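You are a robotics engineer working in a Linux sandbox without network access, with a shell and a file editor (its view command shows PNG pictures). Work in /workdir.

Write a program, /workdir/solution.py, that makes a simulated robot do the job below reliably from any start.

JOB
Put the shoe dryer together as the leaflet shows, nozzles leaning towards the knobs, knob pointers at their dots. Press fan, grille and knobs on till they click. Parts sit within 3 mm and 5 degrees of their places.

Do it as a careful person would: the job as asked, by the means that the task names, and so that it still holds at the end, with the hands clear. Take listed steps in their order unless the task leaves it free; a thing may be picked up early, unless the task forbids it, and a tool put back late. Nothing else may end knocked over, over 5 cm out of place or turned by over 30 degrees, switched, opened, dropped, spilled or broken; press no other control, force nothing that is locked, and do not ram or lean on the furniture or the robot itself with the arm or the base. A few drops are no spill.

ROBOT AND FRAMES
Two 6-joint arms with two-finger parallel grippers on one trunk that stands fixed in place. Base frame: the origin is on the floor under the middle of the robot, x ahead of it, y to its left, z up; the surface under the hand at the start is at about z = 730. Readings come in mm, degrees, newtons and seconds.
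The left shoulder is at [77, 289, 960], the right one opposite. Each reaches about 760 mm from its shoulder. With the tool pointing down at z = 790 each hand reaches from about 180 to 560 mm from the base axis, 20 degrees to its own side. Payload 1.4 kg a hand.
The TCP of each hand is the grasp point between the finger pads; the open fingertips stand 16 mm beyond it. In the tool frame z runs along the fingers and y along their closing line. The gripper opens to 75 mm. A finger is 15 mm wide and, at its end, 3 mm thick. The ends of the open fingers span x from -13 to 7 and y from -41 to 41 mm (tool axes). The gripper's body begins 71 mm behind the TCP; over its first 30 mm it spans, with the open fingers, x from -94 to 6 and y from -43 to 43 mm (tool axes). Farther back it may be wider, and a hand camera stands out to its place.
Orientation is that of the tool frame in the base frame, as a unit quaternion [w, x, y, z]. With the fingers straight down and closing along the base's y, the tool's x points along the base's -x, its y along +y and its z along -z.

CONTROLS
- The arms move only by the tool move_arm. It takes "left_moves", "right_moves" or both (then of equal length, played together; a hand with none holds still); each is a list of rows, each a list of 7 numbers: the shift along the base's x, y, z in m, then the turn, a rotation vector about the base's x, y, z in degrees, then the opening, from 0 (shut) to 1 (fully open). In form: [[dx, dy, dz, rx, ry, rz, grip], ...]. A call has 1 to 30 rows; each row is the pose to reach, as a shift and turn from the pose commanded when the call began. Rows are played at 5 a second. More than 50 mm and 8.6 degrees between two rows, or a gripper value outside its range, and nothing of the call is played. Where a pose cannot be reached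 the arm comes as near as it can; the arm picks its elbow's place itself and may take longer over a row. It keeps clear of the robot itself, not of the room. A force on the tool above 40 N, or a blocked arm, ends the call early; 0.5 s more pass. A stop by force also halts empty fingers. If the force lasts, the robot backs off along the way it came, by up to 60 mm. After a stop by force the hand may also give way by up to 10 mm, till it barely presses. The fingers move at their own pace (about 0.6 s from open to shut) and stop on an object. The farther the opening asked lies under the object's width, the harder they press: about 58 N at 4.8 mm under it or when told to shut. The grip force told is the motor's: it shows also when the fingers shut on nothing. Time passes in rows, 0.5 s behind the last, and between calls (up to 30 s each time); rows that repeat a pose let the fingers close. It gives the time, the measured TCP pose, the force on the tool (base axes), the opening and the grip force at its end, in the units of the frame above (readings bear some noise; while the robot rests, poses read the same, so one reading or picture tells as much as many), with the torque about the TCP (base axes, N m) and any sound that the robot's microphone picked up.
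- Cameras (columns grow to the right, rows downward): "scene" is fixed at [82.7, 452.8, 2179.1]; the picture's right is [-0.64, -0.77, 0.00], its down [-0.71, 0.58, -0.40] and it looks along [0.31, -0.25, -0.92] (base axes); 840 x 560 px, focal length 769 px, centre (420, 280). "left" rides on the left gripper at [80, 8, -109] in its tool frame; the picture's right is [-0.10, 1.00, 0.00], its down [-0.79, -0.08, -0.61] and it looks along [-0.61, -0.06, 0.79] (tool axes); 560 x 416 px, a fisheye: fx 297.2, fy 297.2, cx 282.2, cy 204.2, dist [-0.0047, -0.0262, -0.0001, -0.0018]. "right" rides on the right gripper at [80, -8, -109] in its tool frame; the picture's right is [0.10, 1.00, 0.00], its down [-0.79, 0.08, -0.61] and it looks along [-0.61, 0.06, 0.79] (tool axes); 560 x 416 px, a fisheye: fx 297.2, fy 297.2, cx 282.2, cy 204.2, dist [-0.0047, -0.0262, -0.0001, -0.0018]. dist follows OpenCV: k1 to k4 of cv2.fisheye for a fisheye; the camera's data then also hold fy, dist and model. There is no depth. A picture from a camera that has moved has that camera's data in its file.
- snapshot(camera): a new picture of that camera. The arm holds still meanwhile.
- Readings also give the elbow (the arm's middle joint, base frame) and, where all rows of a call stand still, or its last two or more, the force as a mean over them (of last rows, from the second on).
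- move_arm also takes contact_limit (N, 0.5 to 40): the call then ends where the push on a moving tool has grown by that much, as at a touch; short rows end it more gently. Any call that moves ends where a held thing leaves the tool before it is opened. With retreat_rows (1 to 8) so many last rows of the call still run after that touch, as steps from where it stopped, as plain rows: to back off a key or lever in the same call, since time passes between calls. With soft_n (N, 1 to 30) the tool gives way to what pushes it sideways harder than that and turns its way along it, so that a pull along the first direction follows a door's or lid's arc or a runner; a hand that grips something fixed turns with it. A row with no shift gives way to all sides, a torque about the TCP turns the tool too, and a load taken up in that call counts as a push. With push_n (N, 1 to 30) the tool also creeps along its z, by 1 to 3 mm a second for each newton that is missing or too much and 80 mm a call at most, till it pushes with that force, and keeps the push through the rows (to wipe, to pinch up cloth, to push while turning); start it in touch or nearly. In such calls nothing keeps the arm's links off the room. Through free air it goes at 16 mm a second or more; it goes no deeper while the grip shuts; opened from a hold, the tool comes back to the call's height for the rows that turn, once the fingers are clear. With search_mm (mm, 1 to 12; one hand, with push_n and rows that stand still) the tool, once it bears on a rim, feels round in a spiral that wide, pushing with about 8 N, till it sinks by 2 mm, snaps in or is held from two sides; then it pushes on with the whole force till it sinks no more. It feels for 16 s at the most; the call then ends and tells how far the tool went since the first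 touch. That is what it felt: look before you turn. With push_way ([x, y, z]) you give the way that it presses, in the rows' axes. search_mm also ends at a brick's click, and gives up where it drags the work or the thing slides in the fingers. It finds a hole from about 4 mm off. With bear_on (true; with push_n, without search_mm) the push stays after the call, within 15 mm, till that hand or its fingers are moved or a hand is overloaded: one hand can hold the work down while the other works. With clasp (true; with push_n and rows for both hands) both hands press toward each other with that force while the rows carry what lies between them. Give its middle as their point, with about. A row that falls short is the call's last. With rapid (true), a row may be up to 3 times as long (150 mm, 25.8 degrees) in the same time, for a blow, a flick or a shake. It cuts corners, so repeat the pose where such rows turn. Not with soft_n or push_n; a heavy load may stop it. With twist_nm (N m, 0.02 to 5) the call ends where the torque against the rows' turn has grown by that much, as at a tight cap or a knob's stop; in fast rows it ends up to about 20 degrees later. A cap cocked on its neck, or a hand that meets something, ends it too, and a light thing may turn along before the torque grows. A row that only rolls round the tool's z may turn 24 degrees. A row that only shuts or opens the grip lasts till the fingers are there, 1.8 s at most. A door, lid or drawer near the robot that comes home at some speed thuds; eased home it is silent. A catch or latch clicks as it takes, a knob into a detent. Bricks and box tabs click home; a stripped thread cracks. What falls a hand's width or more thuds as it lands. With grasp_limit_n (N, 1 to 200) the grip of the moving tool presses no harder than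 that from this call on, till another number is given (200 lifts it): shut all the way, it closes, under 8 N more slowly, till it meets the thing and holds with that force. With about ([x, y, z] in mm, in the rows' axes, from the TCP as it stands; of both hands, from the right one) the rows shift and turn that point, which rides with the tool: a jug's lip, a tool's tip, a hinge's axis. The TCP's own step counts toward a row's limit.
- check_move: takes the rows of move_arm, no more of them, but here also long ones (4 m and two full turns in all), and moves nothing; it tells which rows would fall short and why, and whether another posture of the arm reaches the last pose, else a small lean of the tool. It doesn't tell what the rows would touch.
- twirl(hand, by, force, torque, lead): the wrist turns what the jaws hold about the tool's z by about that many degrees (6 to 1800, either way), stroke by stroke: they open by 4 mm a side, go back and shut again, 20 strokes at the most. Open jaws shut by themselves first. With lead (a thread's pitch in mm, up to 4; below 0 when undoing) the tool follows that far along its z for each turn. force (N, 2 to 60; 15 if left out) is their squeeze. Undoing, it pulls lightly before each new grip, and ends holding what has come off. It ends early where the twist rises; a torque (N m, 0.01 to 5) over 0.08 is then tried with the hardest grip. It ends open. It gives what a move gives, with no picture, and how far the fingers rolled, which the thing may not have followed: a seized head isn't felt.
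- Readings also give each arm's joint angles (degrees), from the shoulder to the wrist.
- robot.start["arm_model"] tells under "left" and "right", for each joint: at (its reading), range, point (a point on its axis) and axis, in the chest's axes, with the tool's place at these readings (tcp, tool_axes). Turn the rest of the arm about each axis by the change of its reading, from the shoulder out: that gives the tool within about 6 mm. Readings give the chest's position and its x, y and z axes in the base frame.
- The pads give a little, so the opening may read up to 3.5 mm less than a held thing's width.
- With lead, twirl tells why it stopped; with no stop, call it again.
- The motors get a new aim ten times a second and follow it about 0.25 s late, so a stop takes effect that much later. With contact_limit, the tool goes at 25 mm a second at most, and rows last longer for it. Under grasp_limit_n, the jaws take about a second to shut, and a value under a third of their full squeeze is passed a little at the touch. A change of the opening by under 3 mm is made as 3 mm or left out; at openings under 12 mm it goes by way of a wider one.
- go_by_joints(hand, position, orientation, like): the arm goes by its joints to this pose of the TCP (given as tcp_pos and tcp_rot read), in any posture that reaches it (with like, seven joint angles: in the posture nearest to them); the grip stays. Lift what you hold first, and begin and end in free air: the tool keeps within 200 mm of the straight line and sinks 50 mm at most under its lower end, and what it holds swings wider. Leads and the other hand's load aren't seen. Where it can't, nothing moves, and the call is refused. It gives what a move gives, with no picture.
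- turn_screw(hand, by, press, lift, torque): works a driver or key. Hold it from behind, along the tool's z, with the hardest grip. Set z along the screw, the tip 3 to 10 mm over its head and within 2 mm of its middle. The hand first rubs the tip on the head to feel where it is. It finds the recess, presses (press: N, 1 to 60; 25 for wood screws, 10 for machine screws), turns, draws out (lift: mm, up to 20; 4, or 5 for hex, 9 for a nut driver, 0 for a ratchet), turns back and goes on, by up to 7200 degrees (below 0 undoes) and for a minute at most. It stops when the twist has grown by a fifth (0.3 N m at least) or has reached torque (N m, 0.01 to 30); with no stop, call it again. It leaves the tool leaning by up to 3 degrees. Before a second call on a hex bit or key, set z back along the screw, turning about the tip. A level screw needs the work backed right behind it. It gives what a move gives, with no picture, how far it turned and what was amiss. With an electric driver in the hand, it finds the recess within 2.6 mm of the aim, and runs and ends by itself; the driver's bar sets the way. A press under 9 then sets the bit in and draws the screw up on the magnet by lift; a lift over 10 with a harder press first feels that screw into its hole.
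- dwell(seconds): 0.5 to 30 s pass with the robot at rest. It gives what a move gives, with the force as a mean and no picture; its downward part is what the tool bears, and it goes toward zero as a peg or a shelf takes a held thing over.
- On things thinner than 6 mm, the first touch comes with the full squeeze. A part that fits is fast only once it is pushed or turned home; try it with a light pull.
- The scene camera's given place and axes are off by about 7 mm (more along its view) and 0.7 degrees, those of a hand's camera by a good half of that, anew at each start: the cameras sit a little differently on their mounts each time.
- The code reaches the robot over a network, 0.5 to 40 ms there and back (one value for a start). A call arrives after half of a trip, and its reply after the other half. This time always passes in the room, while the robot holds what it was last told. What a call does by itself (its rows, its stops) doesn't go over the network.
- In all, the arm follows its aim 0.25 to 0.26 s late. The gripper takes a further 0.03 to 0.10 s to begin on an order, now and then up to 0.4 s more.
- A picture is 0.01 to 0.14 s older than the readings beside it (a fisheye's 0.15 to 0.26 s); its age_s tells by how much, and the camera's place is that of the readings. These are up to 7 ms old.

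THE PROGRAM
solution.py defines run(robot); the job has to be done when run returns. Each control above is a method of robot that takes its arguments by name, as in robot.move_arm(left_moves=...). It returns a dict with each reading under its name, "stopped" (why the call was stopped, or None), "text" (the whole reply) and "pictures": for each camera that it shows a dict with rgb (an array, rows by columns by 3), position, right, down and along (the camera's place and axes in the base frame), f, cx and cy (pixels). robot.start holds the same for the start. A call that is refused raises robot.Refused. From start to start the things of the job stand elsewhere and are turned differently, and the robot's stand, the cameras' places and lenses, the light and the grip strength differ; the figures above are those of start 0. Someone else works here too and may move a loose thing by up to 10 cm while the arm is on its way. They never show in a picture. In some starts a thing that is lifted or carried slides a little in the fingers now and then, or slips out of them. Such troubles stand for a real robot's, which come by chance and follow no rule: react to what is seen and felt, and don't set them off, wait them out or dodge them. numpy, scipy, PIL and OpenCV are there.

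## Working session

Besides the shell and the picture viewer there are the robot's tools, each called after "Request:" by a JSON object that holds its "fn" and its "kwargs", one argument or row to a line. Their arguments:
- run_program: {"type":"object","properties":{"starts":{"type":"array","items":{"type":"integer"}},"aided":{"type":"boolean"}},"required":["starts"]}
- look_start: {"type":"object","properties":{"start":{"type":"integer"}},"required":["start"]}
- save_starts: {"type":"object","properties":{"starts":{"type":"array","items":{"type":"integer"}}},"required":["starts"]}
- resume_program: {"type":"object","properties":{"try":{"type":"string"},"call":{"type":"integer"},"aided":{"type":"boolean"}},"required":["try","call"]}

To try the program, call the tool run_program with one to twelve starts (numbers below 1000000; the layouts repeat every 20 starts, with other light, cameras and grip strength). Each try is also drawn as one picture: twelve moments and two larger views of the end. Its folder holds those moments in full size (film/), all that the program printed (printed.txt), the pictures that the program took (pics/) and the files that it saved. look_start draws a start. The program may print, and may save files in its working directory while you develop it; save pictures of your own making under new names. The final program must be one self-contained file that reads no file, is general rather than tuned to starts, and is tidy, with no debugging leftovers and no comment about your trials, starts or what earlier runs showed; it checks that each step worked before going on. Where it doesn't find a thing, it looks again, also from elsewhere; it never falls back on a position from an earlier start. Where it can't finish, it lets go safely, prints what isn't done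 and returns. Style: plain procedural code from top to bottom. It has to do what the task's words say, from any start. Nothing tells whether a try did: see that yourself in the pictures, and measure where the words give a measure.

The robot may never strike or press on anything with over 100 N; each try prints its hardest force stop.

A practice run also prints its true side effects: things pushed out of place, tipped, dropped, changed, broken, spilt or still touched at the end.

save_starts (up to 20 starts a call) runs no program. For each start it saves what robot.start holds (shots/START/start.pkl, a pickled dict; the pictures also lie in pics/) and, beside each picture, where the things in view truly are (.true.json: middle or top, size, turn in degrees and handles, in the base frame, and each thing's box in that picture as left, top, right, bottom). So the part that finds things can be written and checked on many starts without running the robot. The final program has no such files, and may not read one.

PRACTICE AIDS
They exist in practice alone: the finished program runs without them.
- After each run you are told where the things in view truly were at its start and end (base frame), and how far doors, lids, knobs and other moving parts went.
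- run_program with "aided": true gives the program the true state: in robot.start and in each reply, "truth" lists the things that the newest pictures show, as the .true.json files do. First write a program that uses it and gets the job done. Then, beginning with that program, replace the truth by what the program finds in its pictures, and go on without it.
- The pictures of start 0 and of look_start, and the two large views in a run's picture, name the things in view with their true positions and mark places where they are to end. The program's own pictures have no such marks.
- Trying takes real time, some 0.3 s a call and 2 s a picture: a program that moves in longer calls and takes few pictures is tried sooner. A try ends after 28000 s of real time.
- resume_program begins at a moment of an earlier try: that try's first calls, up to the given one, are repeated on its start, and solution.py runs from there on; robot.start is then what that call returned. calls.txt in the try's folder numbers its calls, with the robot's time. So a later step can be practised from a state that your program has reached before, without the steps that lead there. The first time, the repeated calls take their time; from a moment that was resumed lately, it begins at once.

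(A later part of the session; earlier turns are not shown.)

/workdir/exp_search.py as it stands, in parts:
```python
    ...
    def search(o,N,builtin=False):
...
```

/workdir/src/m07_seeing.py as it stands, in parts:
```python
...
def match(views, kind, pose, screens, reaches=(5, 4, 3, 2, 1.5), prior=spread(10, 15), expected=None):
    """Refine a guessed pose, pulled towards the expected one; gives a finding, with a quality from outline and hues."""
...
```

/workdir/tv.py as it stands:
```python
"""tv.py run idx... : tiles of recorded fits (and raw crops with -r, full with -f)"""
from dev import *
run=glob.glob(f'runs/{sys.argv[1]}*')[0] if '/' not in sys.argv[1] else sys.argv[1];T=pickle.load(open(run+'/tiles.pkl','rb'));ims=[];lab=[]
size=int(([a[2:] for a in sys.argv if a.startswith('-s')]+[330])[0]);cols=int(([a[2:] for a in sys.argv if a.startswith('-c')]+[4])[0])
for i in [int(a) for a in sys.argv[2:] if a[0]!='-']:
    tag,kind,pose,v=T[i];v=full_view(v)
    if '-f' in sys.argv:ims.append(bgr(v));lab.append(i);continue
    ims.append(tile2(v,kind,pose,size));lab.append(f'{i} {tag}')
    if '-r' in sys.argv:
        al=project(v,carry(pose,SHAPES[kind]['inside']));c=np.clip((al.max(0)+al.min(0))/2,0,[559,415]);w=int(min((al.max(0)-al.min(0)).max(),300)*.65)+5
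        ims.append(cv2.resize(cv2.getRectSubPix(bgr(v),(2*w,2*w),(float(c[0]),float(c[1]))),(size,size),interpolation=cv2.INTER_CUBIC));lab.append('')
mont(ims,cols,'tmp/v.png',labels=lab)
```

View /workdir/tmp/v.png

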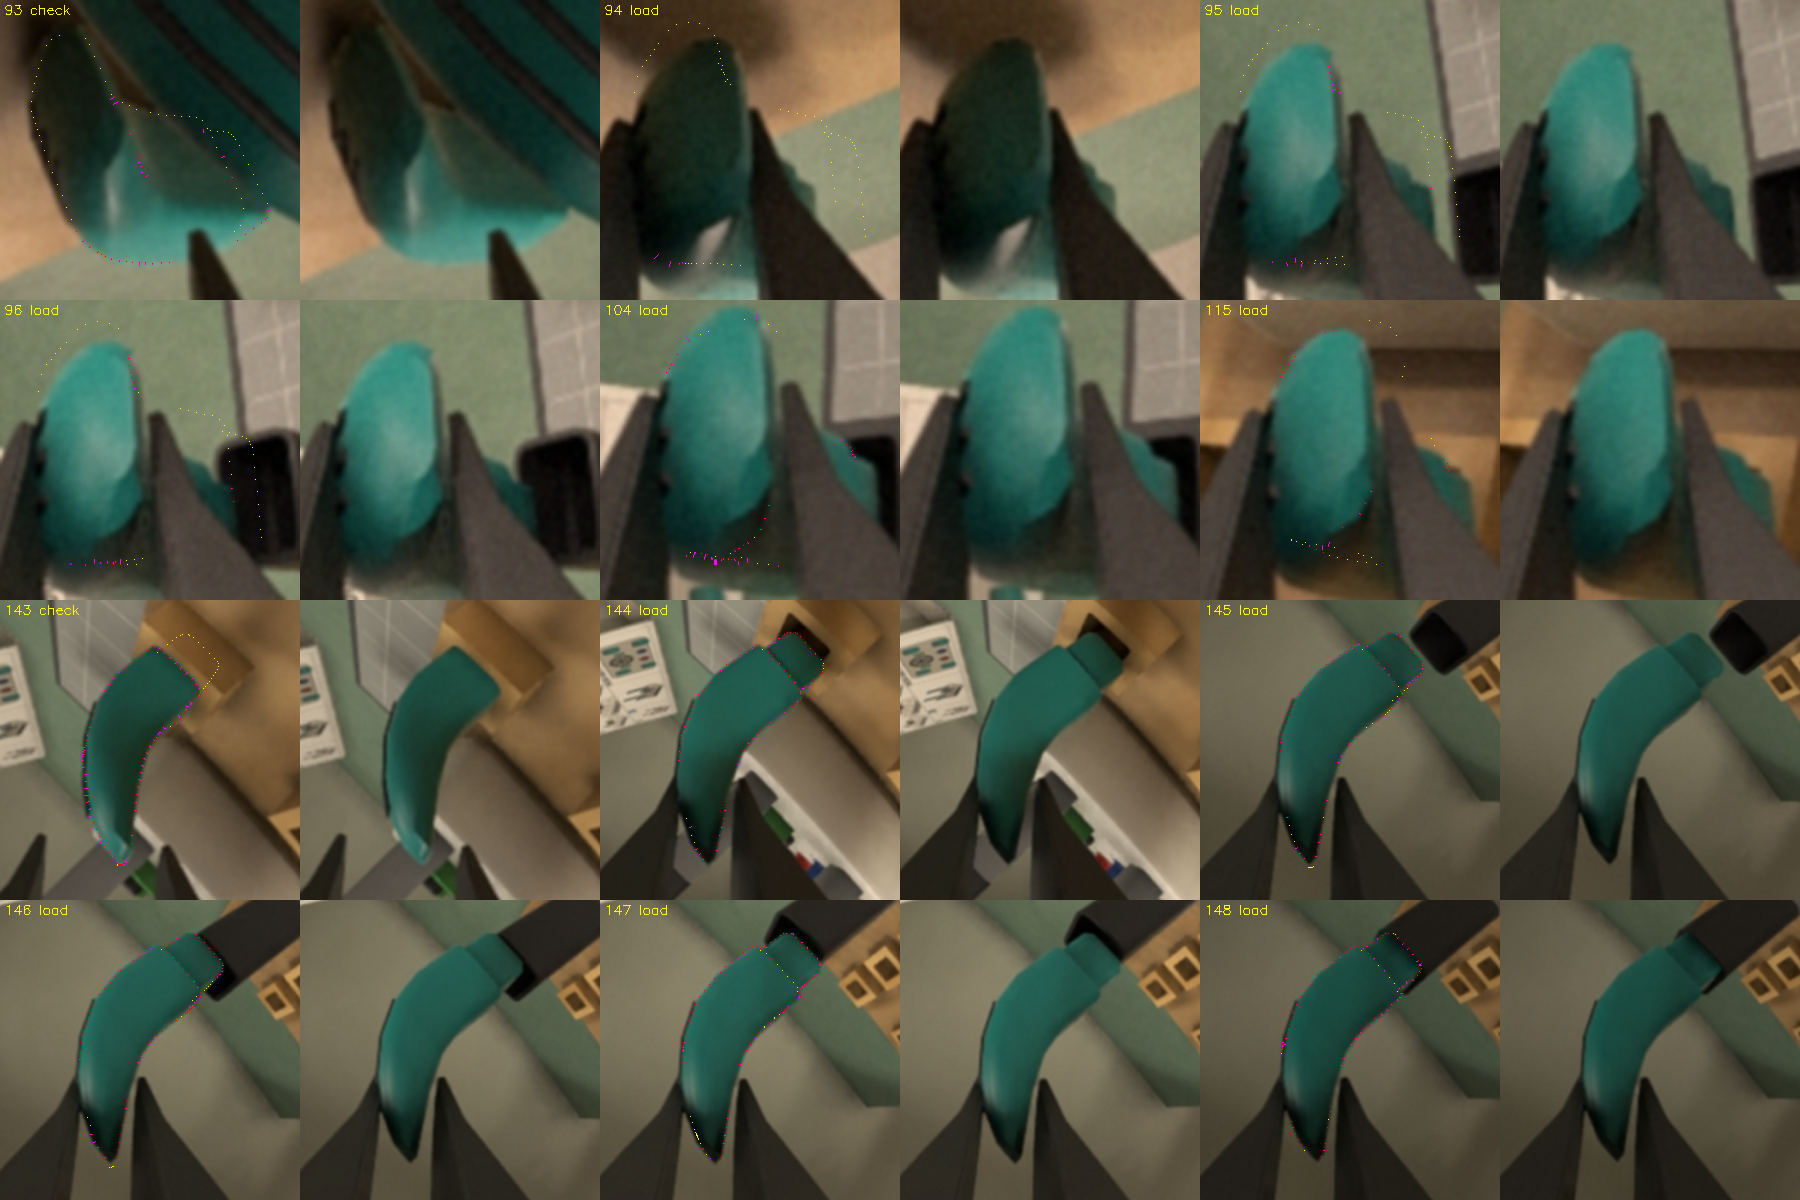

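```bash
cd /workdir; grep -n "^MOVE\|^early\|^NOT PUT\|^LOST\|^found\|^BASE\|^NO ROOM" runs/029_start60/notes.txt | cut -c1-170 | tail -62 | grep -v "^.*MOVE .*duct"; n=$(grep -n "^MOVE nozzle right \[-15" runs/029_start60/notes.txt | head -1 | cut -d: -f1); sed -n "$n,+75p" runs/029_start60/notes.txt | cut -c1-150
```

```text
6:found cartridge [29.1 345.5 -37.1] 1.00 1.08
7:found cartridge [134.1 208.2 -47.8] 1.00 1.01
8:found nozzle [-38.2 -369.0 -11.2] 1.00 0.95
9:found long duct [-43.0 343.4 -8.1] 1.00 0.95
10:found dust filter [-144.9 -354.5 -54.0] 1.00 0.93
11:found nozzle [34.3 -341.0 -11.3] 1.00 0.93
12:found nozzle [-43.6 -266.7 -11.0] 1.00 0.91
13:found short duct [-188.5 213.4 -17.3] 1.00 0.90
14:found fan wheel [-160.8 -228.4 -49.2] 1.00 0.90
15:found grille [-184.6 288.5 -49.9] 1.00 0.88
16:found long duct [203.0 66.3 -56.5] -0.01 0.84
17:found long duct [99.9 387.6 -8.2] 1.00 0.81
18:found short duct [-92.6 240.3 -17.1] 1.00 0.77
19:found long duct [214.8 118.4 -50.0] 0.03 0.79
20:early long duct [203.0 66.3 -56.5]
26:found long duct [205.3 70.2 -54.3] -0.00 0.77
27:early long duct [214.8 118.4 -50.0]
33:early long duct [205.3 70.2 -54.3]
43:MOVE fan wheel right [-160.8 -228.4 -49.2] 1.00 to [21.0 0.0 -38.5] 1.00 skew 0.00 slant 25.00 1 196 285.18
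64:MOVE dust filter right [-144.9 -354.5 -54.0] 1.00 to [21.0 -0.0 -10.0] 1.00 skew 0.00 slant 25.00 1 243 324.95
75:MOVE grille left [-184.6 288.5 -49.9] 1.00 to [21.0 0.0 -5.8] 1.00 skew 0.00 slant 30.00 1 279 358.18
96:MOVE cartridge left [29.1 345.5 -37.1] 1.00 to [17.0 58.0 -28.0] 1.00 skew 0.00 slant 25.00 1 319 411.79
104:MOVE cartridge left [29.0 345.4 -37.2] 1.00 to [17.0 58.0 -28.0] 1.00 skew 0.00 slant 25.00 1 339 438.13
117:MOVE cartridge left [134.1 208.2 -47.8] 1.00 to [17.0 -58.0 -28.0] 1.00 skew 0.00 slant 45.00 1 371 472.30
129:MOVE heat knob left [-159.4 102.0 -49.8] 1.00 to [-57.0 32.0 0.5] 1.00 skew 0.00 slant 10.00 1 403 506.96
135:NO ROOM heat knob [3.3 -3.7 -23.5 -1.0 -0.2 176.9] [-60.6 -60.5]
136:NOT PUT heat knob 
140:NO ROOM heat knob [6.1 -2.6 -21.0 -1.6 -0.1 -171.9] [-30.6 -30.6]
141:NOT PUT heat knob 
146:NO ROOM heat knob [5.3 -1.7 -1.6 0.2 -0.2 -139.4] [-17.7 -17.7]
147:NOT PUT heat knob 
151:NO ROOM heat knob [0.3 5.5 -29.5 0.7 0.9 -167.7] [44.1 44.1]
152:NOT PUT heat knob 
163:MOVE heat knob left [-57.9 179.6 -50.0] 1.00 to [-57.0 32.0 0.5] 1.00 skew 0.00 slant 10.00 1 471 621.42
184:MOVE timer knob right [-167.0 -80.4 -49.8] 1.00 to [-57.0 -32.0 0.5] 1.00 skew 0.00 slant 10.00 1 516 675.81
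313:MOVE nozzle right [-38.2 -369.0 -11.2] 1.00 to [-54.8 209.9 -46.8] 0.53 skew 0.00 slant 11.00 2 830 1068.95
322:MOVE nozzle right [207.1 -231.1 -49.3] 0.04 to [-165.5 -285.5 -37.4] 0.00 skew 0.00 slant 130.00 2 866 1122.63
331:MOVE nozzle right [-158.5 -236.1 -38.0] 0.06 to [49.0 98.0 127.0] 1.00 skew 0.00 slant 71.70 1 897 1157.00
386:NOT PUT nozzle 
404:NOT PUT nozzle 
422:NOT PUT nozzle 
433:MOVE nozzle left [-104.3 195.4 -39.0] 0.05 to [49.0 98.0 127.0] 1.00 skew 0.00 slant 70.00 1 1190 1446.55
458:found nozzle [205.7 8.5 -49.1] 0.04 1.10
464:MOVE nozzle left [-142.2 -222.8 -37.8] 0.05 to [-6.0 345.0 -56.0] 1.00 skew 0.00 slant 55.30 2 1366 1632.79
477:MOVE nozzle left [-14.9 344.4 -8.9] 1.00 to [49.0 98.0 127.0] 1.00 skew 0.00 slant 39.00 1 1400 1675.39
497:NOT PUT nozzle 
515:NOT PUT nozzle 
533:NOT PUT nozzle 
549:MOVE nozzle left [-14.1 193.9 -8.8] 1.00 to [49.0 98.0 127.0] 1.00 skew 0.00 slant 55.30 1 1653 1919.50
569:NOT PUT nozzle 
587:NOT PUT nozzle 
601:MOVE nozzle right [-13.5 194.7 -8.9] 1.00 to [49.0 98.0 127.0] 1.00 skew 0.00 slant 66.00 1 1842 2100.83
621:NOT PUT nozzle 
MOVE nozzle right [-158.5 -236.1 -38.0] 0.06 to [49.0 98.0 127.0] 1.00 skew 0.00 slant 71.70 1 897 1157.00
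check nozzle [-0.2 0.4 0.6 -0.1 -0.1 -0.1] 0.59 0.77 ERR[-0.4 0.5 1.0] tilt 87/87 #120
shut nozzle 19.70 18.20 [-1.1 0.2 -0.1] [0.2 0.6 0.4]
load nozzle [4.6 -2.6 0.9 4.1 1.9 1.6] 0.58 0.70  True ERR[0.7 0.8 1.3] tilt 86/88 #121
route 8 13.73 8.50 318.69 246.05 [-170.1 -206.6 7.8] [22.7 81.1 240.8]
load nozzle [-0.0 0.1 -0.2 -0.4 -0.5 -0.1] 0.63 0.81  True ERR[0.3 -2.7 2.2] tilt 0/3 #122
load nozzle [0.3 0.0 -0.7 -0.3 0.2 -0.1] 0.64 0.82  True ERR[1.0 0.0 3.6] tilt 0/2 #123
landed nozzle [0.9 -0.6 0.8 0.2 0.2 -0.1] [-2.0 -1.2 3.4]
loaded nozzle [-1.2 -0.5 0.6 0.1 0.3 0.2]
  stroke 2 -0.14 [-0.0 -3.5 0.1 0.1 0.0] [0.1 0.6 4.0] 1.20 [0.0 0.0]
  stroke 3 -0.69 [-8.9 7.6 0.6 1.0 0.9] [0.2 -0.1 3.7] 0.83 [1.3 -0.6]
load nozzle [-0.3 -0.1 0.6 0.2 -0.7 0.0] 0.62 0.80  True ERR[-0.3 -1.8 2.7] tilt 1/3 #124
load nozzle [0.3 -0.0 -0.5 -0.3 0.1 -0.2] 0.64 0.82  True ERR[-0.8 -1.6 1.9] tilt 0/2 #125
landed nozzle [-2.2 -0.2 -0.0 -0.3 0.1 0.4] [2.2 0.8 3.4]
loaded nozzle [-0.7 0.8 1.4 0.0 -0.1 0.2]
  stroke 2 -0.63 [4.9 -3.8 -0.2 -0.3 -0.2] [-0.9 1.7 3.9] 1.20 [0.0 0.0]
  stroke 3 -1.22 [-7.1 4.0 0.3 0.4 0.9] [1.8 1.7 3.8] 0.83 [0.3 -0.0]
  stroke 4 -0.02 [4.2 -1.8 -0.3 -0.0 0.2] [-3.9 -1.3 2.7] 0.60 [0.7 -0.4]
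  stroke 5 -0.74 [-3.0 -1.9 0.2 -0.1 0.8] [1.7 1.8 3.3] 0.56 [0.6 0.2]
  stroke 6 -0.08 [-0.4 2.9 0.0 0.5 -0.5] [-0.9 -0.7 4.0] 0.56 [1.1 0.0]
  stroke 7 0.11 [1.4 -3.9 -0.0 -0.0 1.3] [-2.7 0.6 2.3] 0.55 [0.9 0.2]
  stroke 8 -0.15 [-1.1 6.5 0.3 0.4 -1.4] [-1.3 -1.1 3.7] 0.38 [0.9 -0.2]
  stroke 9 -0.05 [1.7 -4.8 -0.3 0.3 2.5] [-1.2 -0.8 3.0] 0.20 [0.8 -0.5]
  stroke 10 -0.21 [-5.8 0.7 -0.2 0.5 -2.4] [1.8 0.3 4.1] 0.10 [1.4 0.1]
  stroke 11 0.40 [2.6 -1.3 0.0 0.8 3.4] [-0.6 -0.5 2.8] 0.04 [1.9 0.2]
  stroke 12 0.19 [-4.1 -1.7 -0.0 0.4 -3.7] [2.0 1.5 3.7] 0.07 [2.1 0.7]
  stroke 13 0.49 [2.2 2.3 -0.1 1.0 4.4] [-4.9 -2.0 2.4] 0.09 [2.4 0.6]
  stroke 14 0.32 [-1.6 -3.2 0.1 0.7 -3.7] [1.2 1.3 3.1] 0.15 [2.3 0.7]
  stroke 15 0.05 [1.1 5.4 -0.0 0.4 4.1] [-3.9 -1.7 3.6] 0.13 [2.4 0.4]
  stroke 16 -0.17 [1.2 -2.7 -0.2 0.1 -3.0] [1.4 1.7 4.1] 0.17 [2.1 -0.0]
  stroke 17 -0.32 [-3.8 2.6 -0.2 0.2 4.1] [-0.7 -0.5 2.4] 0.21 [2.4 0.0]
  stroke 18 -0.27 [5.3 0.2 -0.0 0.7 -3.4] [1.1 -0.1 4.3] 0.17 [2.2 -0.4]
load nozzle [-0.8 -0.2 2.0 0.4 -1.4 0.1] 0.61 0.79  True ERR[-1.0 -2.7 2.7] tilt 1/2 #126
load nozzle [-0.1 0.2 -0.3 -1.1 -0.8 -0.4] 0.60 0.76  True ERR[-0.1 -2.6 1.8] tilt 0/2 #127
landed nozzle [0.4 1.4 -0.7 0.4 0.1 0.3] [-0.4 0.5 3.6]
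loaded nozzle [0.5 2.1 0.5 0.6 -0.0 0.3]
  stroke 2 -0.04 [4.9 -2.4 0.2 -0.2 -0.0] [-0.9 0.8 3.0] 1.20 [0.0 0.0]
  stroke 3 -0.93 [-7.1 4.4 0.6 0.3 0.9] [1.4 0.9 3.5] 0.86 [0.3 -0.3]
  stroke 4 -0.30 [4.2 0.1 0.1 -0.2 -0.3] [-1.8 0.0 3.4] 0.65 [0.8 -1.0]
  stroke 5 -0.99 [-0.4 -2.4 0.2 -0.2 0.5] [4.0 2.8 5.2] 0.66 [0.2 -0.6]
  stroke 6 -0.05 [0.8 3.4 0.2 0.2 -0.6] [0.5 -0.1 2.9] 0.66 [0.1 -0.8]
  stroke 7 -0.17 [2.0 -4.5 0.2 -0.4 1.4] [2.4 2.4 2.6] 0.58 [-0.3 -0.6]
  stroke 8 -0.08 [-1.5 5.6 0.2 0.1 -1.5] [0.8 0.0 3.3] 0.41 [-0.3 -0.8]
  stroke 9 0.25 [2.6 -4.1 -0.2 -0.0 2.1] [-0.2 0.8 2.1] 0.27 [-0.5 -1.0]
  stroke 10 0.40 [-2.4 -0.5 0.2 -0.4 -2.9] [-2.3 -0.9 2.5] 0.30 [-0.5 -0.3]
  stroke 11 0.45 [4.6 -1.9 0.1 0.3 3.1] [-1.0 0.0 3.8] 0.30 [-0.9 0.0]
  stroke 12 -0.03 [-3.1 -1.2 0.1 -0.3 -3.5] [0.6 1.3 3.0] 0.33 [-1.1 0.5]
  stroke 13 0.46 [2.4 3.1 0.1 0.2 3.8] [-1.9 -0.6 3.3] 0.36 [-1.0 0.2]
  stroke 14 15.66 [-6.1 -10.6 -1.1 1.7 -4.6] [-1.3 -0.9 0.6] 0.05 [-0.4 1.3]
load nozzle [-1.9 -0.5 2.5 1.4 -2.6 1.0] 0.44 0.55  True ERR[-0.7 -3.7 2.7] tilt 3/3 #128
load nozzle [-0.2 0.2 0.9 -1.2 -1.3 -1.3] 0.62 0.77  True ERR[-1.5 -1.3 2.0] tilt 1/2 #129
landed nozzle [-24.7 -17.6 -46.7 -4.4 7.4 -0.9] [-2.2 -1.8 -0.9]
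load nozzle [-0.1 -0.0 0.1 0.1 -0.2 0.0] 0.61 0.77  True ERR[-1.1 -2.6 2.2] tilt 9/11 #130
load nozzle [-0.1 0.0 0.4 0.1 -0.3 -0.0] 0.61 0.78  True ERR[-0.9 -1.4 2.2] tilt 0/2 #131
landed nozzle [-22.5 -17.0 -43.0 -4.0 7.2 -0.9] [1.0 0.2 0.7]
NOT PUT nozzle 
load nozzle [-0.0 0.1 -0.4 -0.7 -0.4 -0.4] 0.63 0.79  True ERR[-0.5 -4.5 2.6] tilt 5/2 #132
route 2 1.15 1.15 246.40 246.40 [22.5 81.9 246.4] [21.5 85.1 241.6]
load nozzle [-0.1 -0.0 0.1 0.2 -0.3 -0.0] 0.64 0.80  True ERR[-2.0 -2.3 2.7] tilt 0/3 #133
load nozzle [-0.1 -0.0 0.0 0.0 -0.1 -0.0] 0.64 0.80  True ERR[-1.3 -3.0 2.1] tilt 0/3 #134
landed nozzle [-23.6 -15.6 -45.7 -4.3 7.2 -0.7] [-0.8 -0.1 0.9]
load nozzle [0.0 -0.0 -0.2 -0.1 -0.0 -0.1] 0.64 0.80  True ERR[-1.8 -2.3 2.6] tilt 8/11 #135
load nozzle [-0.0 0.0 -0.0 -0.0 -0.1 0.0] 0.62 0.79  True ERR[-1.5 -2.2 2.6] tilt 0/3 #136
landed nozzle [-22.7 -18.0 -45.0 -4.1 7.3 -1.0] [-2.5 -1.4 -0.1]
load nozzle [-0.2 0.1 0.8 0.2 -0.5 0.2] 0.59 0.75  True ERR[-1.3 -3.3 2.4] tilt 8/11 #137
load nozzle [0.0 -0.0 -0.4 0.0 0.1 0.2] 0.57 0.74  True ERR[-1.4 -2.9 2.2] tilt 0/3 #138
landed nozzle [-24.7 -17.2 -45.9 -4.1 7.6 -0.7] [-2.2 -0.5 -0.6]
load nozzle [-0.1 -0.1 -0.1 0.1 -0.0 -0.0] 0.57 0.73  True ERR[-1.5 -3.5 3.1] tilt 9/11 #139
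load nozzle [-0.1 0.1 0.2 -0.0 -0.2 0.0] 0.57 0.73  True ERR[-1.8 -2.5 2.7] tilt 0/3 #140
landed nozzle [-22.8 -15.9 -42.7 -3.8 6.9 -0.7] [1.4 0.6 0.9]
load nozzle [-0.1 -0.0 0.0 0.0 -0.1 0.0] 0.55 0.71  True ERR[-1.6 -3.3 3.0] tilt 8/11 #141
load nozzle [-0.0 0.2 0.7 -0.2 -0.2 -0.1] 0.59 0.75  True ERR[-0.5 -1.9 2.7] tilt 1/4 #142
landed nozzle [-21.7 -17.0 -40.3 -4.1 6.7 -0.7] [0.0 -0.6 0.1]
NOT PUT nozzle 
load nozzle [-0.1 -0.6 -0.3 2.0 1.0 1.4] 0.60 0.76  True ERR[-1.0 -4.3 3.1] tilt 2/3 #143
route 7 0.40 0.40 241.50 241.50 [20.3 85.3 241.4] [21.4 86.0 241.5]
```

```bash
cd /workdir; python3 tv.py runs/029_start60 121 122 123 124 125 126 127 128 129 130 131 133 -r -s300 -c6
```

```text
(no output)
```

View /workdir/tmp/v.png

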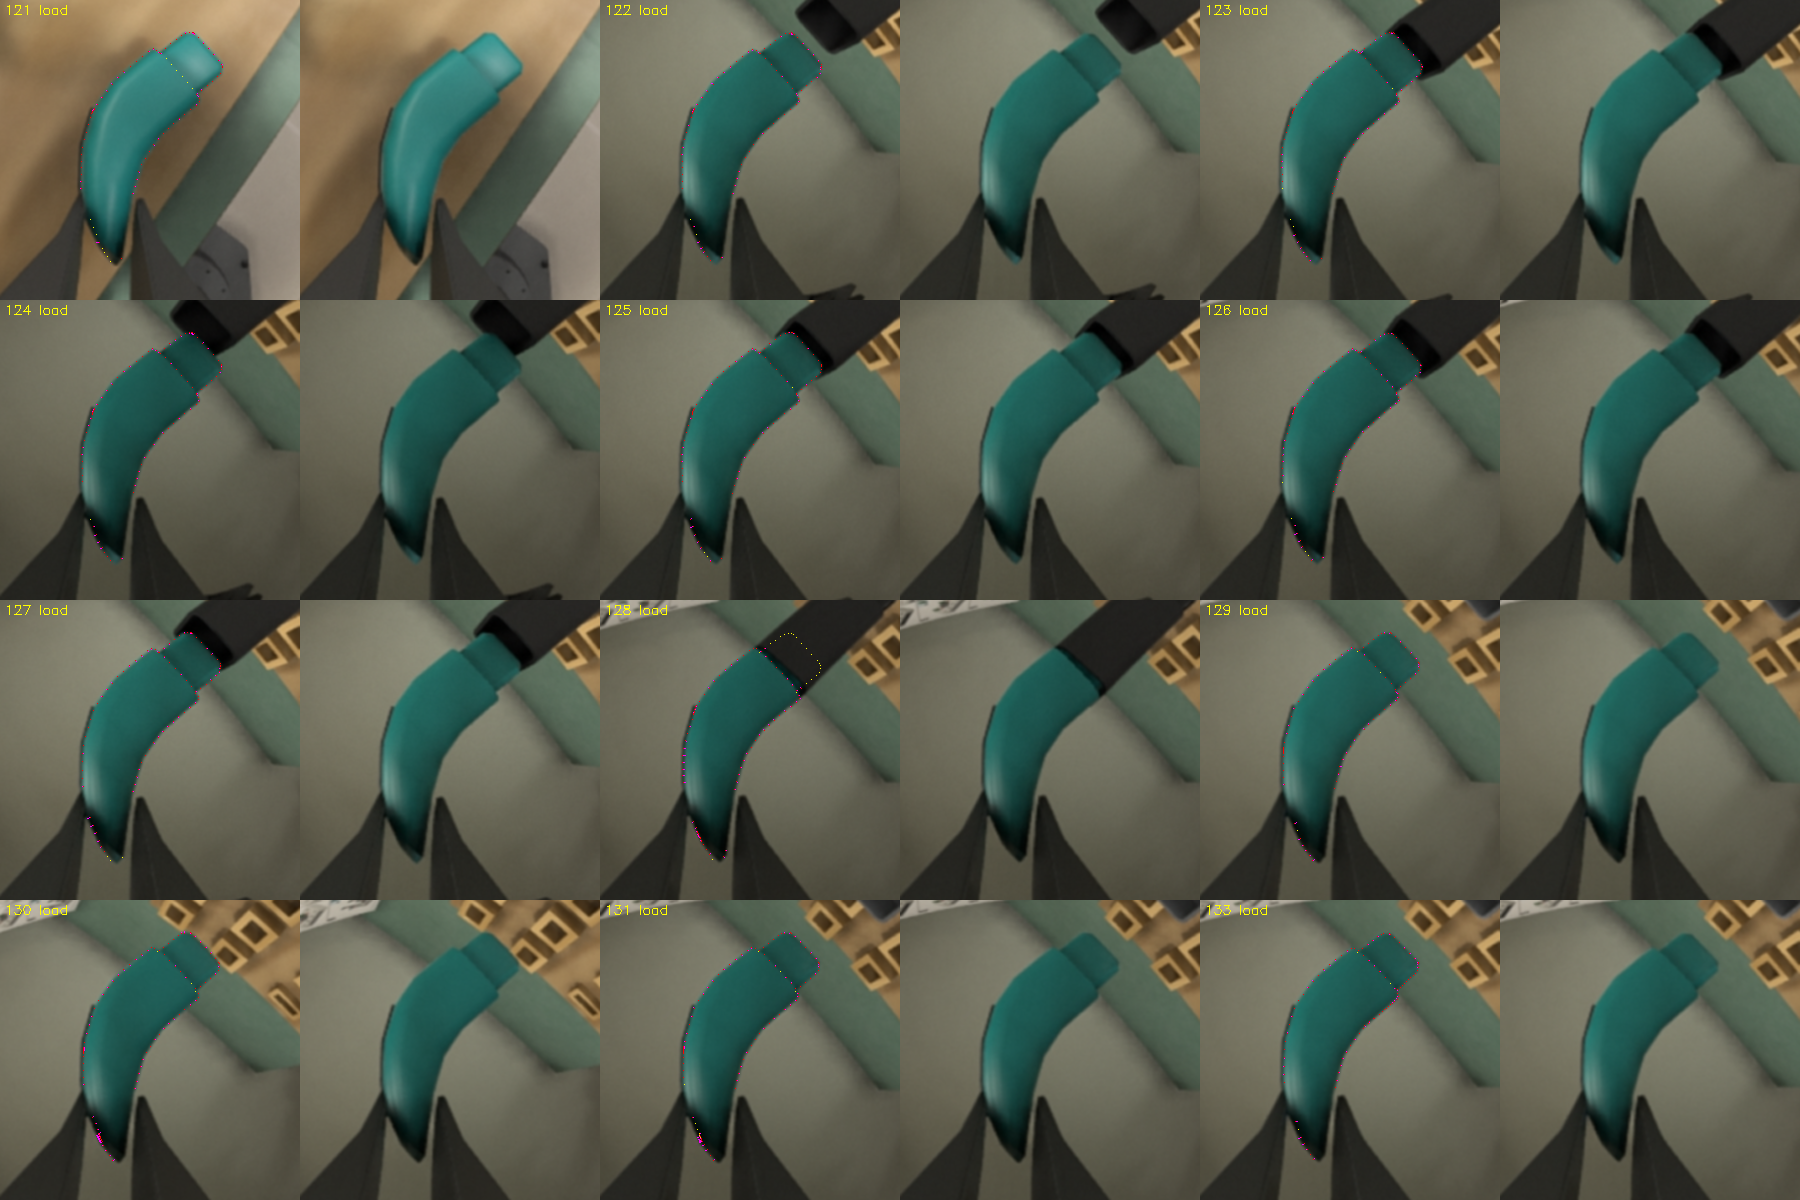

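```bash
cd /workdir; cat > t70.py <<'E'
import glob,re,sys
import numpy as np
kind=sys.argv[1];pat=sys.argv[2] if len(sys.argv)>2 else '02[5789]'
for f in sorted(glob.glob(f'runs/{pat}_*/notes.txt')):
    N=open(f).read().split('\n');idx=[i for i,l in enumerate(N) if l.startswith('MOVE')]+[len(N)]
    for a,b in zip(idx,idx[1:]):
        l=N[a]
        if not l.startswith('MOVE '+kind):continue
        m=re.match(r'MOVE .*? (left|right) \[(.*?)\] (\S+) to \[(.*?)\] (\S+) skew (\S+) slant (\S+)',l)
        to=[float(x) for x in m[4].split()]
        if abs(abs(to[1])-98)>1 or abs(abs(to[0])-49)>1:continue
        B=N[a:b];sh=[x for x in B if x.startswith('shut')]
        if not sh:continue
        wd=sh[0].split()[-8] if False else re.findall(r'(\d+\.\d+) (\d+\.\d+) \[',sh[0])[0]
        seq=[];err=None;last=None
        for x in B:
            if x.startswith('load ') and 'ERR' in x:last=re.search(r'ERR\[(.*?)\] tilt (\S+)',x).groups()
            if x.startswith('landed'):
                seq.append(0)
                if err is None:err=last
            if x.startswith('  stroke') and seq:seq[-1]+=1
        print(f[5:16],m[1][0],to,'from z',m[3],'sk',m[6][:2],'sl',m[7][:2],'w',wd[0],wd[1],err,seq[:8],'NOTPUT'*any(x.startswith('NOT PUT') for x in B))
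E
python3 t70.py nozzle | sed 's/\.0,/,/g;s/\.0\]/]/g'
```

```text
025_start10 l [49, 98, 127] from z 1.00 sk 0. sl 31 w 39.00 40.11 ('-1.4 -0.5 0.6', '1/0') [1] 
025_start10 r [49, -98, 127] from z 1.00 sk 0. sl 36 w 39.00 40.09 ('-1.8 0.5 0.4', '1/0') [1] 
025_start10 l [-49, 98, 67] from z 1.00 sk 0. sl 31 w 39.00 40.11 ('-1.6 0.4 1.0', '0/1') [1] 
025_start10 r [-49, -98, 67] from z 1.00 sk 0. sl 31 w 39.00 40.11 ('-1.3 1.0 -0.6', '0/1') [1] 
025_start12 l [49, 98, 127] from z 1.00 sk 0. sl 54 w 39.10 40.14 ('0.4 0.6 1.5', '1/2') [1] 
025_start12 r [49, -98, 127] from z 0.99 sk 0. sl 44 w 21.80 19.83 ('-1.7 1.6 0.4', '0/1') [2, 17, 5, 1] 
025_start12 r [-49, 98, 67] from z 0.05 sk 0. sl 61 w 22.70 19.83 ('-3.1 -0.9 -0.1', '1/3') [1] 
025_start4/ r [49, 98, 127] from z 1.00 sk 0. sl 49 w 22.10 19.83 ('-2.3 -1.9 1.6', '0/1') [1] 
025_start4/ r [49, -98, 127] from z 1.00 sk 0. sl 31 w 39.00 40.11 ('-1.8 -0.2 -0.3', '0/1') [1] 
025_start4/ r [-49, 98, 67] from z 1.00 sk 0. sl 49 w 39.00 40.05 ('-2.8 0.3 -0.5', '0/1') [1] 
025_start4/ r [-49, -98, 67] from z 1.00 sk 0. sl 26 w 39.00 40.16 ('-2.0 -0.5 1.8', '0/0') [1] 
027_start41 l [49, 98, 127] from z 0.05 sk 0. sl 61 w 22.70 19.83 ('-1.9 0.2 1.8', '1/2') [1] 
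027_start41 r [49, -98, 127] from z 1.00 sk 0. sl 36 w 38.90 40.09 ('-1.6 -0.1 -0.3', '1/1') [1] 
027_start41 r [-49, 98, 67] from z 1.00 sk 0. sl 64 w 22.60 19.61 ('-1.4 -0.1 0.1', '0/1') [0] 
027_start41 r [-49, -98, 67] from z 0.05 sk 0. sl 65 w 27.50 27.73 ('-2.7 -2.6 0.6', '0/3') [11, 17, 18, 19, 20, 11, 17, 18] NOTPUT
027_start41 r [-49, -98, 67] from z 0.04 sk 0. sl 61 w 22.40 19.83 ('-2.3 -0.6 0.5', '0/2') [1] 
027_start48 l [49, 98, 127] from z 1.00 sk 0. sl 41 w 39.30 40.11 ('0.4 -0.1 -0.1', '0/2') [1] 
027_start48 r [49, -98, 127] from z 1.00 sk 0. sl 31 w 39.10 40.11 ('-1.4 0.8 -0.3', '0/0') [1] 
027_start48 r [-49, 98, 67] from z 1.00 sk 0. sl 21 w 38.90 40.20 ('-1.2 -1.0 1.4', '0/1') [4, 1] 
027_start48 r [-49, -98, 67] from z 0.77 sk 0. sl 17 w 39.10 41.00 ('-1.5 0.2 0.9', '0/0') [1] 
027_start49 l [49, 98, 127] from z 0.04 sk 0. sl 61 w 22.30 19.83 ('-2.7 -0.5 -0.5', '0/3') [1] 
027_start49 r [49, -98, 127] from z 1.00 sk 0. sl 49 w 38.90 40.05 ('-1.9 0.4 1.6', '0/1') [1] 
027_start49 r [-49, 98, 67] from z 1.00 sk 0. sl 49 w 22.50 19.83 ('-2.2 -1.2 1.3', '0/1') [1] 
027_start49 r [-49, -98, 67] from z 1.00 sk 0. sl 31 w 39.10 40.11 ('-1.3 0.3 -0.0', '0/1') [1] 
028_start51 l [49, 98, 127] from z 0.05 sk 0. sl 58 w 22.80 19.83 ('-3.6 0.7 -0.9', '0/4') [1] 
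028_start51 r [49, -98, 127] from z 1.00 sk 0. sl 31 w 39.00 40.11 ('-2.3 0.5 1.2', '0/1') [1] 
028_start51 l [-49, 98, 67] from z 1.00 sk 0. sl 31 w 39.00 40.11 ('-0.7 -0.4 0.4', '0/1') [1] 
028_start51 r [-49, -98, 67] from z 1.00 sk 0. sl 26 w 39.00 40.16 ('-0.8 0.4 0.9', '0/0') [1] 
028_start53 r [49, 98, 127] from z 1.00 sk 0. sl 47 w 21.80 19.83 ('-3.0 -1.3 4.0', '0/4') [1, 11] 
028_start53 r [49, -98, 127] from z 0.05 sk 0. sl 65 w 27.80 27.40 ('-2.4 -0.5 -1.1', '0/10') [15] 
028_start53 l [-49, 98, 67] from z 0.05 sk 0. sl 58 w 22.60 19.83 ('-1.9 -0.1 -2.0', '1/4') [4] 
028_start53 r [-49, -98, 67] from z 1.00 sk 0. sl 29 w 38.90 39.89 ('-1.0 -0.1 0.5', '0/1') [1] 
028_start54 l [49, 98, 127] from z 0.07 sk 0. sl 55 w 22.40 19.83 ('-2.2 1.3 2.0', '0/0') [1] 
028_start54 r [49, -98, 127] from z 0.05 sk 0. sl 60 w 28.60 27.51 ('0.6 -0.6 -0.6', '0/3') [17] 
028_start54 r [-49, 98, 67] from z 1.00 sk 0. sl 59 w 38.80 40.25 ('-3.2 -0.1 0.6', '0/1') [1] 
028_start56 l [49, 98, 127] from z 0.04 sk 0. sl 55 w 22.50 19.83 ('-1.9 1.2 -0.4', '0/3') [1] 
028_start56 r [49, -98, 127] from z 0.06 sk 0. sl 60 w 27.80 27.51 ('-0.2 -0.8 -0.0', '1/2') [5, 5, 11] 
028_start56 r [-49, 98, 67] from z 1.00 sk 0. sl 51 w 39.00 40.17 ('-1.5 -0.4 0.5', '1/1') [1] 
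028_start56 r [-49, -98, 67] from z 0.06 sk 0. sl 80 w 25.80 27.10 ('-2.4 -0.9 4.0', '0/10') [13] 
029_start57 l [49, 98, 127] from z 0.06 sk 20 sl 61 w 22.40 19.83 ('-7.4 -6.6 3.5', '3/9') [5, 17, 18, 19, 20, 11, 17, 17] NOTPUT
029_start57 r [49, 98, 127] from z 1.00 sk 0. sl 64 w 22.40 19.61 ('-1.9 -2.4 1.9', '0/2') [2, 1, 1, 1, 11, 0, 0, 0] NOTPUT
029_start57 l [49, 98, 127] from z 1.00 sk 0. sl 29 w 38.80 39.89 ('-0.6 -0.4 1.1', '0/1') [1, 1, 0, 1, 1, 1, 0, 1] NOTPUT
029_start58 r [49, 98, 127] from z 1.00 sk 0. sl 44 w 22.00 19.83 ('-3.0 -1.4 2.5', '0/1') [1] 
029_start58 r [49, -98, 127] from z 1.00 sk 0. sl 29 w 39.10 39.89 ('-1.4 0.4 0.7', '0/1') [1] 
029_start58 r [-49, 98, 67] from z 1.00 sk 0. sl 26 w 39.10 40.16 ('-2.9 0.7 2.9', '1/0') [2, 2, 2, 1] 
029_start58 r [-49, -98, 67] from z 0.06 sk 0. sl 70 w 27.70 27.40 ('-2.4 0.1 -1.4', '0/1') [1] 
029_start59 r [49, 98, 127] from z 1.00 sk 0. sl 64 w 21.40 19.61 ('-1.8 -1.7 1.1', '0/1') [11, 9, 1] 
029_start59 r [49, -98, 127] from z 1.00 sk 0. sl 39 w 38.80 39.93 ('-2.1 0.4 0.6', '0/1') [1] 
029_start59 l [-49, 98, 67] from z 0.04 sk 0. sl 60 w 27.50 27.40 ('-0.4 1.4 -0.8', '1/2') [5] 
029_start59 r [-49, -98, 67] from z 1.00 sk 0. sl 31 w 39.10 40.11 ('-0.8 -0.1 0.5', '0/0') [1] 
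029_start60 r [49, 98, 127] from z 0.06 sk 0. sl 71 w 19.70 18.20 ('1.0 0.0 3.6', '0/2') [2, 17, 13, 0, 0, 0, 0, 0] NOTPUT
029_start60 l [49, 98, 127] from z 0.05 sk 0. sl 70 w 27.10 27.40 ('-1.8 1.9 0.4', '1/1') [0, 0, 0, 0, 0] 
029_start60 l [49, 98, 127] from z 1.00 sk 0. sl 39 w 38.90 39.93 ('-0.7 -0.8 0.2', '0/1') [0, 0, 0, 0, 0, 0, 0, 0] NOTPUT
029_start60 l [49, 98, 127] from z 1.00 sk 0. sl 55 w 22.30 19.83 ('-2.5 -0.5 3.5', '0/1') [0, 0, 0, 0, 0, 0, 0, 0] NOTPUT
029_start60 r [49, 98, 127] from z 1.00 sk 0. sl 66 w 38.90 40.31 ('-2.8 1.7 1.4', '0/1') [0, 0, 0, 0, 0, 1] NOTPUT
```

```bash
cd /workdir; cat src/m02_camera.py; sed -n '1,135p' src/m09_finding.py
```

```text
# ---------------------------------------------------------------- cameras

FINGER_Z = np.array([16, 0, -20, -40, -53.5, -68])
FINGER_FRONT = np.array([5.9, 6.3, 7.2, 7.4, 8.2, 5.0])
FINGER_BACK = np.array([-5.7, -19.6, -37.3, -56.4, -93, -88])
FINGER_INNER = np.array([0.1, 0.1, 1.3, 2.6, 2.0, 2.0])
FINGER_OUTER = np.array([3, 4.9, 9.6, 18.5, 23.8, 24])


def project(view, points):
    """Pixels of kit-frame points in a fisheye picture."""
    local = (points - view['pose'][:3, 3]) @ view['pose'][:3, :3]
    off_axis = np.hypot(local[..., X], local[..., Y]) + 1e-9
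    angle = np.arctan2(off_axis, local[..., Z])
    k, square = view['dist'], np.minimum(angle, 1.3) ** 2
    scale = angle * (1 + square * (k[0] + square * (k[1] + square * (k[2] + square * k[3])))) / off_axis
    return view['centre'] + view['focal'] * local[..., :2] * scale[..., None]


def sample(image, pixels):
    """Interpolated values of an image at pixels of any shape."""
    flat = pixels.reshape(-1, 2).astype(np.float32)
    width = min(max(len(flat), 1), 4096)
    grid = np.resize(flat, (-(-max(len(flat), 1) // width), width, 2))
    values = cv2.remap(image, grid, None, cv2.INTER_LINEAR)
    return values.reshape((-1,) + image.shape[2:])[:len(flat)].reshape(pixels.shape[:-1] + image.shape[2:])


def fill_hull(image, pixels, value=1):
    hull = cv2.convexHull(np.round(np.clip(pixels, -2000, 2000) * 8).astype(np.int32))
    cv2.fillConvexPoly(image, hull, value, shift=3)


def open_area(view, tool, width):
    """An image that is 1 where the picture shows the room, and 0 on the gripper and at the lens's rim."""
    height, columns = view['rgb'].shape[:2]
    covered = np.zeros((height, columns), np.uint8)
    for side in (1, -1):
        corners = np.array([[[x[k], side * (width / 2 + y[k]), FINGER_Z[k]] for x in (FINGER_FRONT, FINGER_BACK)
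                             for y in (FINGER_INNER, FINGER_OUTER)] for k in range(len(FINGER_Z))])
        for k in range(len(corners) - 1):
            fill_hull(covered, project(view, carry(tool, corners[k:k + 2].reshape(-1, 3))))
    plate = [[x, y, z] for x in (-94, -40, 8) for y in (-50, -25, 0, 25, 50) for z in (-53, -84)]
    fill_hull(covered, project(view, carry(tool, plate)))
    covered[int(0.84 * height):] = 1
    covered = cv2.dilate(covered, np.ones((9, 9), np.uint8))
    rows, cols = np.indices(covered.shape)
    covered[np.hypot(cols - view['centre'][0], rows - view['centre'][1]) > 0.98 * view['focal'][0]] = 1
    covered[:3], covered[:, :3], covered[:, -3:] = 1, 1, 1
    return (1 - covered).astype(np.float32)


def finger_edges(width):
    """Rows of (point, tangent) on the open fingers' outline; the picture gets darker to the tangent's right."""
    z, rows = np.arange(14, -31, -2.0), []
    for side in (1, -1):
        for x, y, sense in ((FINGER_FRONT, FINGER_OUTER - 0.45, 1), (FINGER_BACK, FINGER_INNER + 0.45, -1)):
            points = np.column_stack([np.interp(-z, -FINGER_Z, x), side * (width / 2 + np.interp(-z, -FINGER_Z, y)), z])
            rows += list(np.hstack([(points[1:] + points[:-1]) / 2, np.diff(points, axis=0) * sense * side]))
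    return np.array(rows)


def edge_geometry(view, points, tangents):
    """Pixels of edge points, the edge's normals in the picture, and the pixel shift along them per mm."""
    pixels = project(view, points)
    slopes = (project(view, points[:, None] + 0.1 * np.eye(3)) - pixels[:, None]) / 0.1
    along = unit(np.einsum('ni,nij->nj', tangents, slopes))
    normals = np.stack([-along[:, 1], along[:, 0]], 1)
    return pixels, normals, np.einsum('nij,nj->ni', slopes, normals)


def best_peak(strength, offsets, preference):
    """Sub-pixel place and height of the preferred local maximum in each row of strength."""
    before, middle, after = strength[:, :-2], strength[:, 1:-1], strength[:, 2:]
    merit = middle * preference[..., 1:-1] * ((middle >= before) & (middle > after))
    pick = np.arange(len(merit)), merit.argmax(1)
    bend = np.minimum(before[pick] - 2 * middle[pick] + after[pick], -1e-6)
    fine = np.clip((before[pick] - after[pick]) / (2 * bend), -1, 1) * (offsets[1] - offsets[0])
    return offsets[1:-1][pick[1]] + fine, merit[pick]


def motion_rows(points, slopes, pivot):
    """How each edge point's pixel offset changes with a nudge about the pivot."""
    return np.hstack([slopes, np.radians(np.cross(points - pivot, slopes))])


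def robust_step(rows, offsets, scale, prior, prior_step):
    """The nudge that best explains the offsets, pulled towards prior_step; also its information matrix."""
    step = np.zeros(6)
    for _ in range(4):
        weights = 1 / (1 + ((offsets - rows @ step) / scale) ** 2) / scale ** 2
        information = (rows.T * weights) @ rows / 6
        step = np.linalg.solve(information + prior, (rows.T * weights) @ offsets / 6 + prior @ prior_step)
    return step, information


def spread(mm, degrees):
    """Information matrix of a pose known to so many mm and degrees."""
    return np.diag(1 / np.concatenate([np.broadcast_to(mm, 3), np.broadcast_to(degrees, 3)]) ** 2)


# ---------------------------------------------------------------- keeping track of the parts

HOLDING = np.array([0.7, 0.5, 0.7, 0.5, 0.8, 0.5])
SLIPPING = np.array([4.0, 0.5, 5.0, 0.5, 7.0, 0.5])
TWISTING = np.array([0, 0, 0, 2.5, 0, 2.5])
ROCKING = np.array([1, 0.5, 1, 5, 2, 5])
ACROSS_SIGHT = 1.8


def note(*words):  # DBG
    pass  # DBG


def screens_of(world, part):
    return FIXTURES + loose_solids(world, [part])


def middle_of(part):
    return carry(part['pose'], SHAPES[part['kind']]['middle'])


def is_over_base(part, margin=0):
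    return distance_to(BASE, middle_of(part) * [1, 1, 0]) <= margin


def missing_parts(world):
    kinds = [part['kind'] for part in world['parts']]
    return {kind: COUNTS.get(kind, 1) - kinds.count(kind) for kind in SHAPES if kinds.count(kind) < COUNTS.get(kind, 1)}


def forget(world, part):
    world['parts'] = [other for other in world['parts'] if other is not part]


def views_of_area(world, region, count, earlier=()):
    x, y = np.meshgrid(*(np.linspace(low, high, int((high - low) / 40) + 2) for low, high in region.T[:2]))
    points = np.column_stack([x.ravel(), y.ravel(), np.full(x.size, -40)])
    points[distance_to(BASE, points) < 0, Z] = 10
    return look_from(world, choose_views(world, world['arms'], points, (260, 360), count, [view['pose'] for view in earlier]))


def views_of_part(world, part, count, earlier=()):
    points = carry(part['pose'], SHAPES[part['kind']]['inside'][:14])
    points[:, Z] = np.where(distance_to(BASE, points) < 1, 2, points[:, Z])
    arms = [arm for arm in world['arms'] if arm['held'] is None]
    return look_from(world, choose_views(world, arms, points, (200, 280), count, [view['pose'] for view in earlier], [part]))


def look_closer(world, part, views=()):
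    """Look at a part from more sides and put its pose right. If it doesn't show there, it is forgotten."""
    views = list(views)
    for count in (3 - min(len(views), 1), 2):
        views += views_of_part(world, part, count, views)
        kinds = [kind for kind in missing_parts(world) if kind.endswith('duct') and part['kind'].endswith('duct')]
        guesses = [(kind, part['pose']) for kind in dict.fromkeys([part['kind']] + kinds)]
        finding = best_reading(views, guesses, screens_of(world, part), world['random']) if views else part
        note('closer', views[-1] if views else None, finding['kind'], finding['pose'], gap(part['pose'], finding['pose']), finding['quality'], len(views))  # DBG
        if finding['quality'] > BEYOND_DOUBT:
            break
    if finding['quality'] > SURE_ENOUGH:
        part.update(finding)
        return True
    forget(world, part)
    return False


def add_parts(world, views, region):
    """Add the missing parts that the views show in a region, and make sure of the doubtful ones."""
    findings = find_parts(views, missing_parts(world), region, loose_solids(world), world['random'])
    for finding in findings:
        note('found', None, finding['kind'], None, middle_of(finding), finding['pose'][Z, Z], finding['quality'])  # DBG
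        if finding['quality'] > BEYOND_DOUBT and finding['kind'] in missing_parts(world):
            world['parts'].append(finding)
    doubtful = [finding for finding in findings if finding['quality'] <= BEYOND_DOUBT]
    for k, finding in enumerate(doubtful):
        if finding['kind'] in missing_parts(world):
            world['parts'].append(finding)
            world['unseen'] += [body for other in doubtful[k + 1:] for body in moved(other['pose'], SHAPES[other['kind']]['solids'])]
            look_closer(world, finding, showing(views, middle_of(finding))[:4])
            world['unseen'] = []


def look_on_base(world):
    """Search the base's top, where a grey part is hardly darker than a shadow."""
    region = BASE[0][:3, 3] * [1, 1, 0] + np.array([[-150, -205, -8], [150, 205, 75]])
    views = views_of_area(world, region + [[80, 80, 0], [-80, -80, 0]], 7)
    for view in views:
        label_hues(view, view['arm']['tint'], world['leaflet'], True)
    add_parts(world, views, region)


def look_for_missing(world, near=None):
    """Search for the missing parts: round a point, if one is given, on the base, and then on the whole table."""
    regions = [(WHOLE_TABLE, 14)] * 2
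    if near is not None:
        regions.insert(0, (np.clip(near + np.array([[-170, -170, -999], [170, 170, 999]]), *WHOLE_TABLE), 7))
    views = []
    for k, (region, count) in enumerate(regions):
        if missing_parts(world) and k == 1:
            look_on_base(world)
        if missing_parts(world):
            views += views_of_area(world, region + [[50, 50, 0], [-50, -50, 0]], count, views)
            add_parts(world, views, region)


def find_again(world, part, views=()):
    """Find a part that isn't quite where it was thought to be."""
    if not look_closer(world, part, views):
        look_for_missing(world, middle_of(part))


def survey(world):
    """Calibrate both arms against the base, and find the leaflet and the parts. False if the base doesn't show."""
    world['unseen'] = [solid(0, 0, 600, 900, TABLE, 50), solid(450, 330, 300, 330, TABLE, 330)]
    first, second = world['arms']
    for arm in world['arms']:
        follow(world, arm, [parking(arm)])
    if not find_kit(world, first):
        return False
    second['kit guess'] = inv(first['stand'])
    set_calibration(second, second['calibration'])
    if not find_kit(world, second):
        return False
    for arm in world['arms']:
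        set_opening(world, arm, 0)
    views = views_of_area(world, np.array([[-190, -470], [290, 470]]), 22)
    for arm in world['arms']:
        own = ([view for view in views if view['arm'] is arm]
               or look_from(world, choose_views(world, [arm], np.array([[-50, 200.0 * arm['side'], BOARD]]), (260, 360), 4)))
        if not own:
            return False
        colour = np.median(np.vstack([board_colours(view) for view in own]), 0)
        arm['tint'] = colour / colour[1]
    for _ in range(2):
        for view in views:
```

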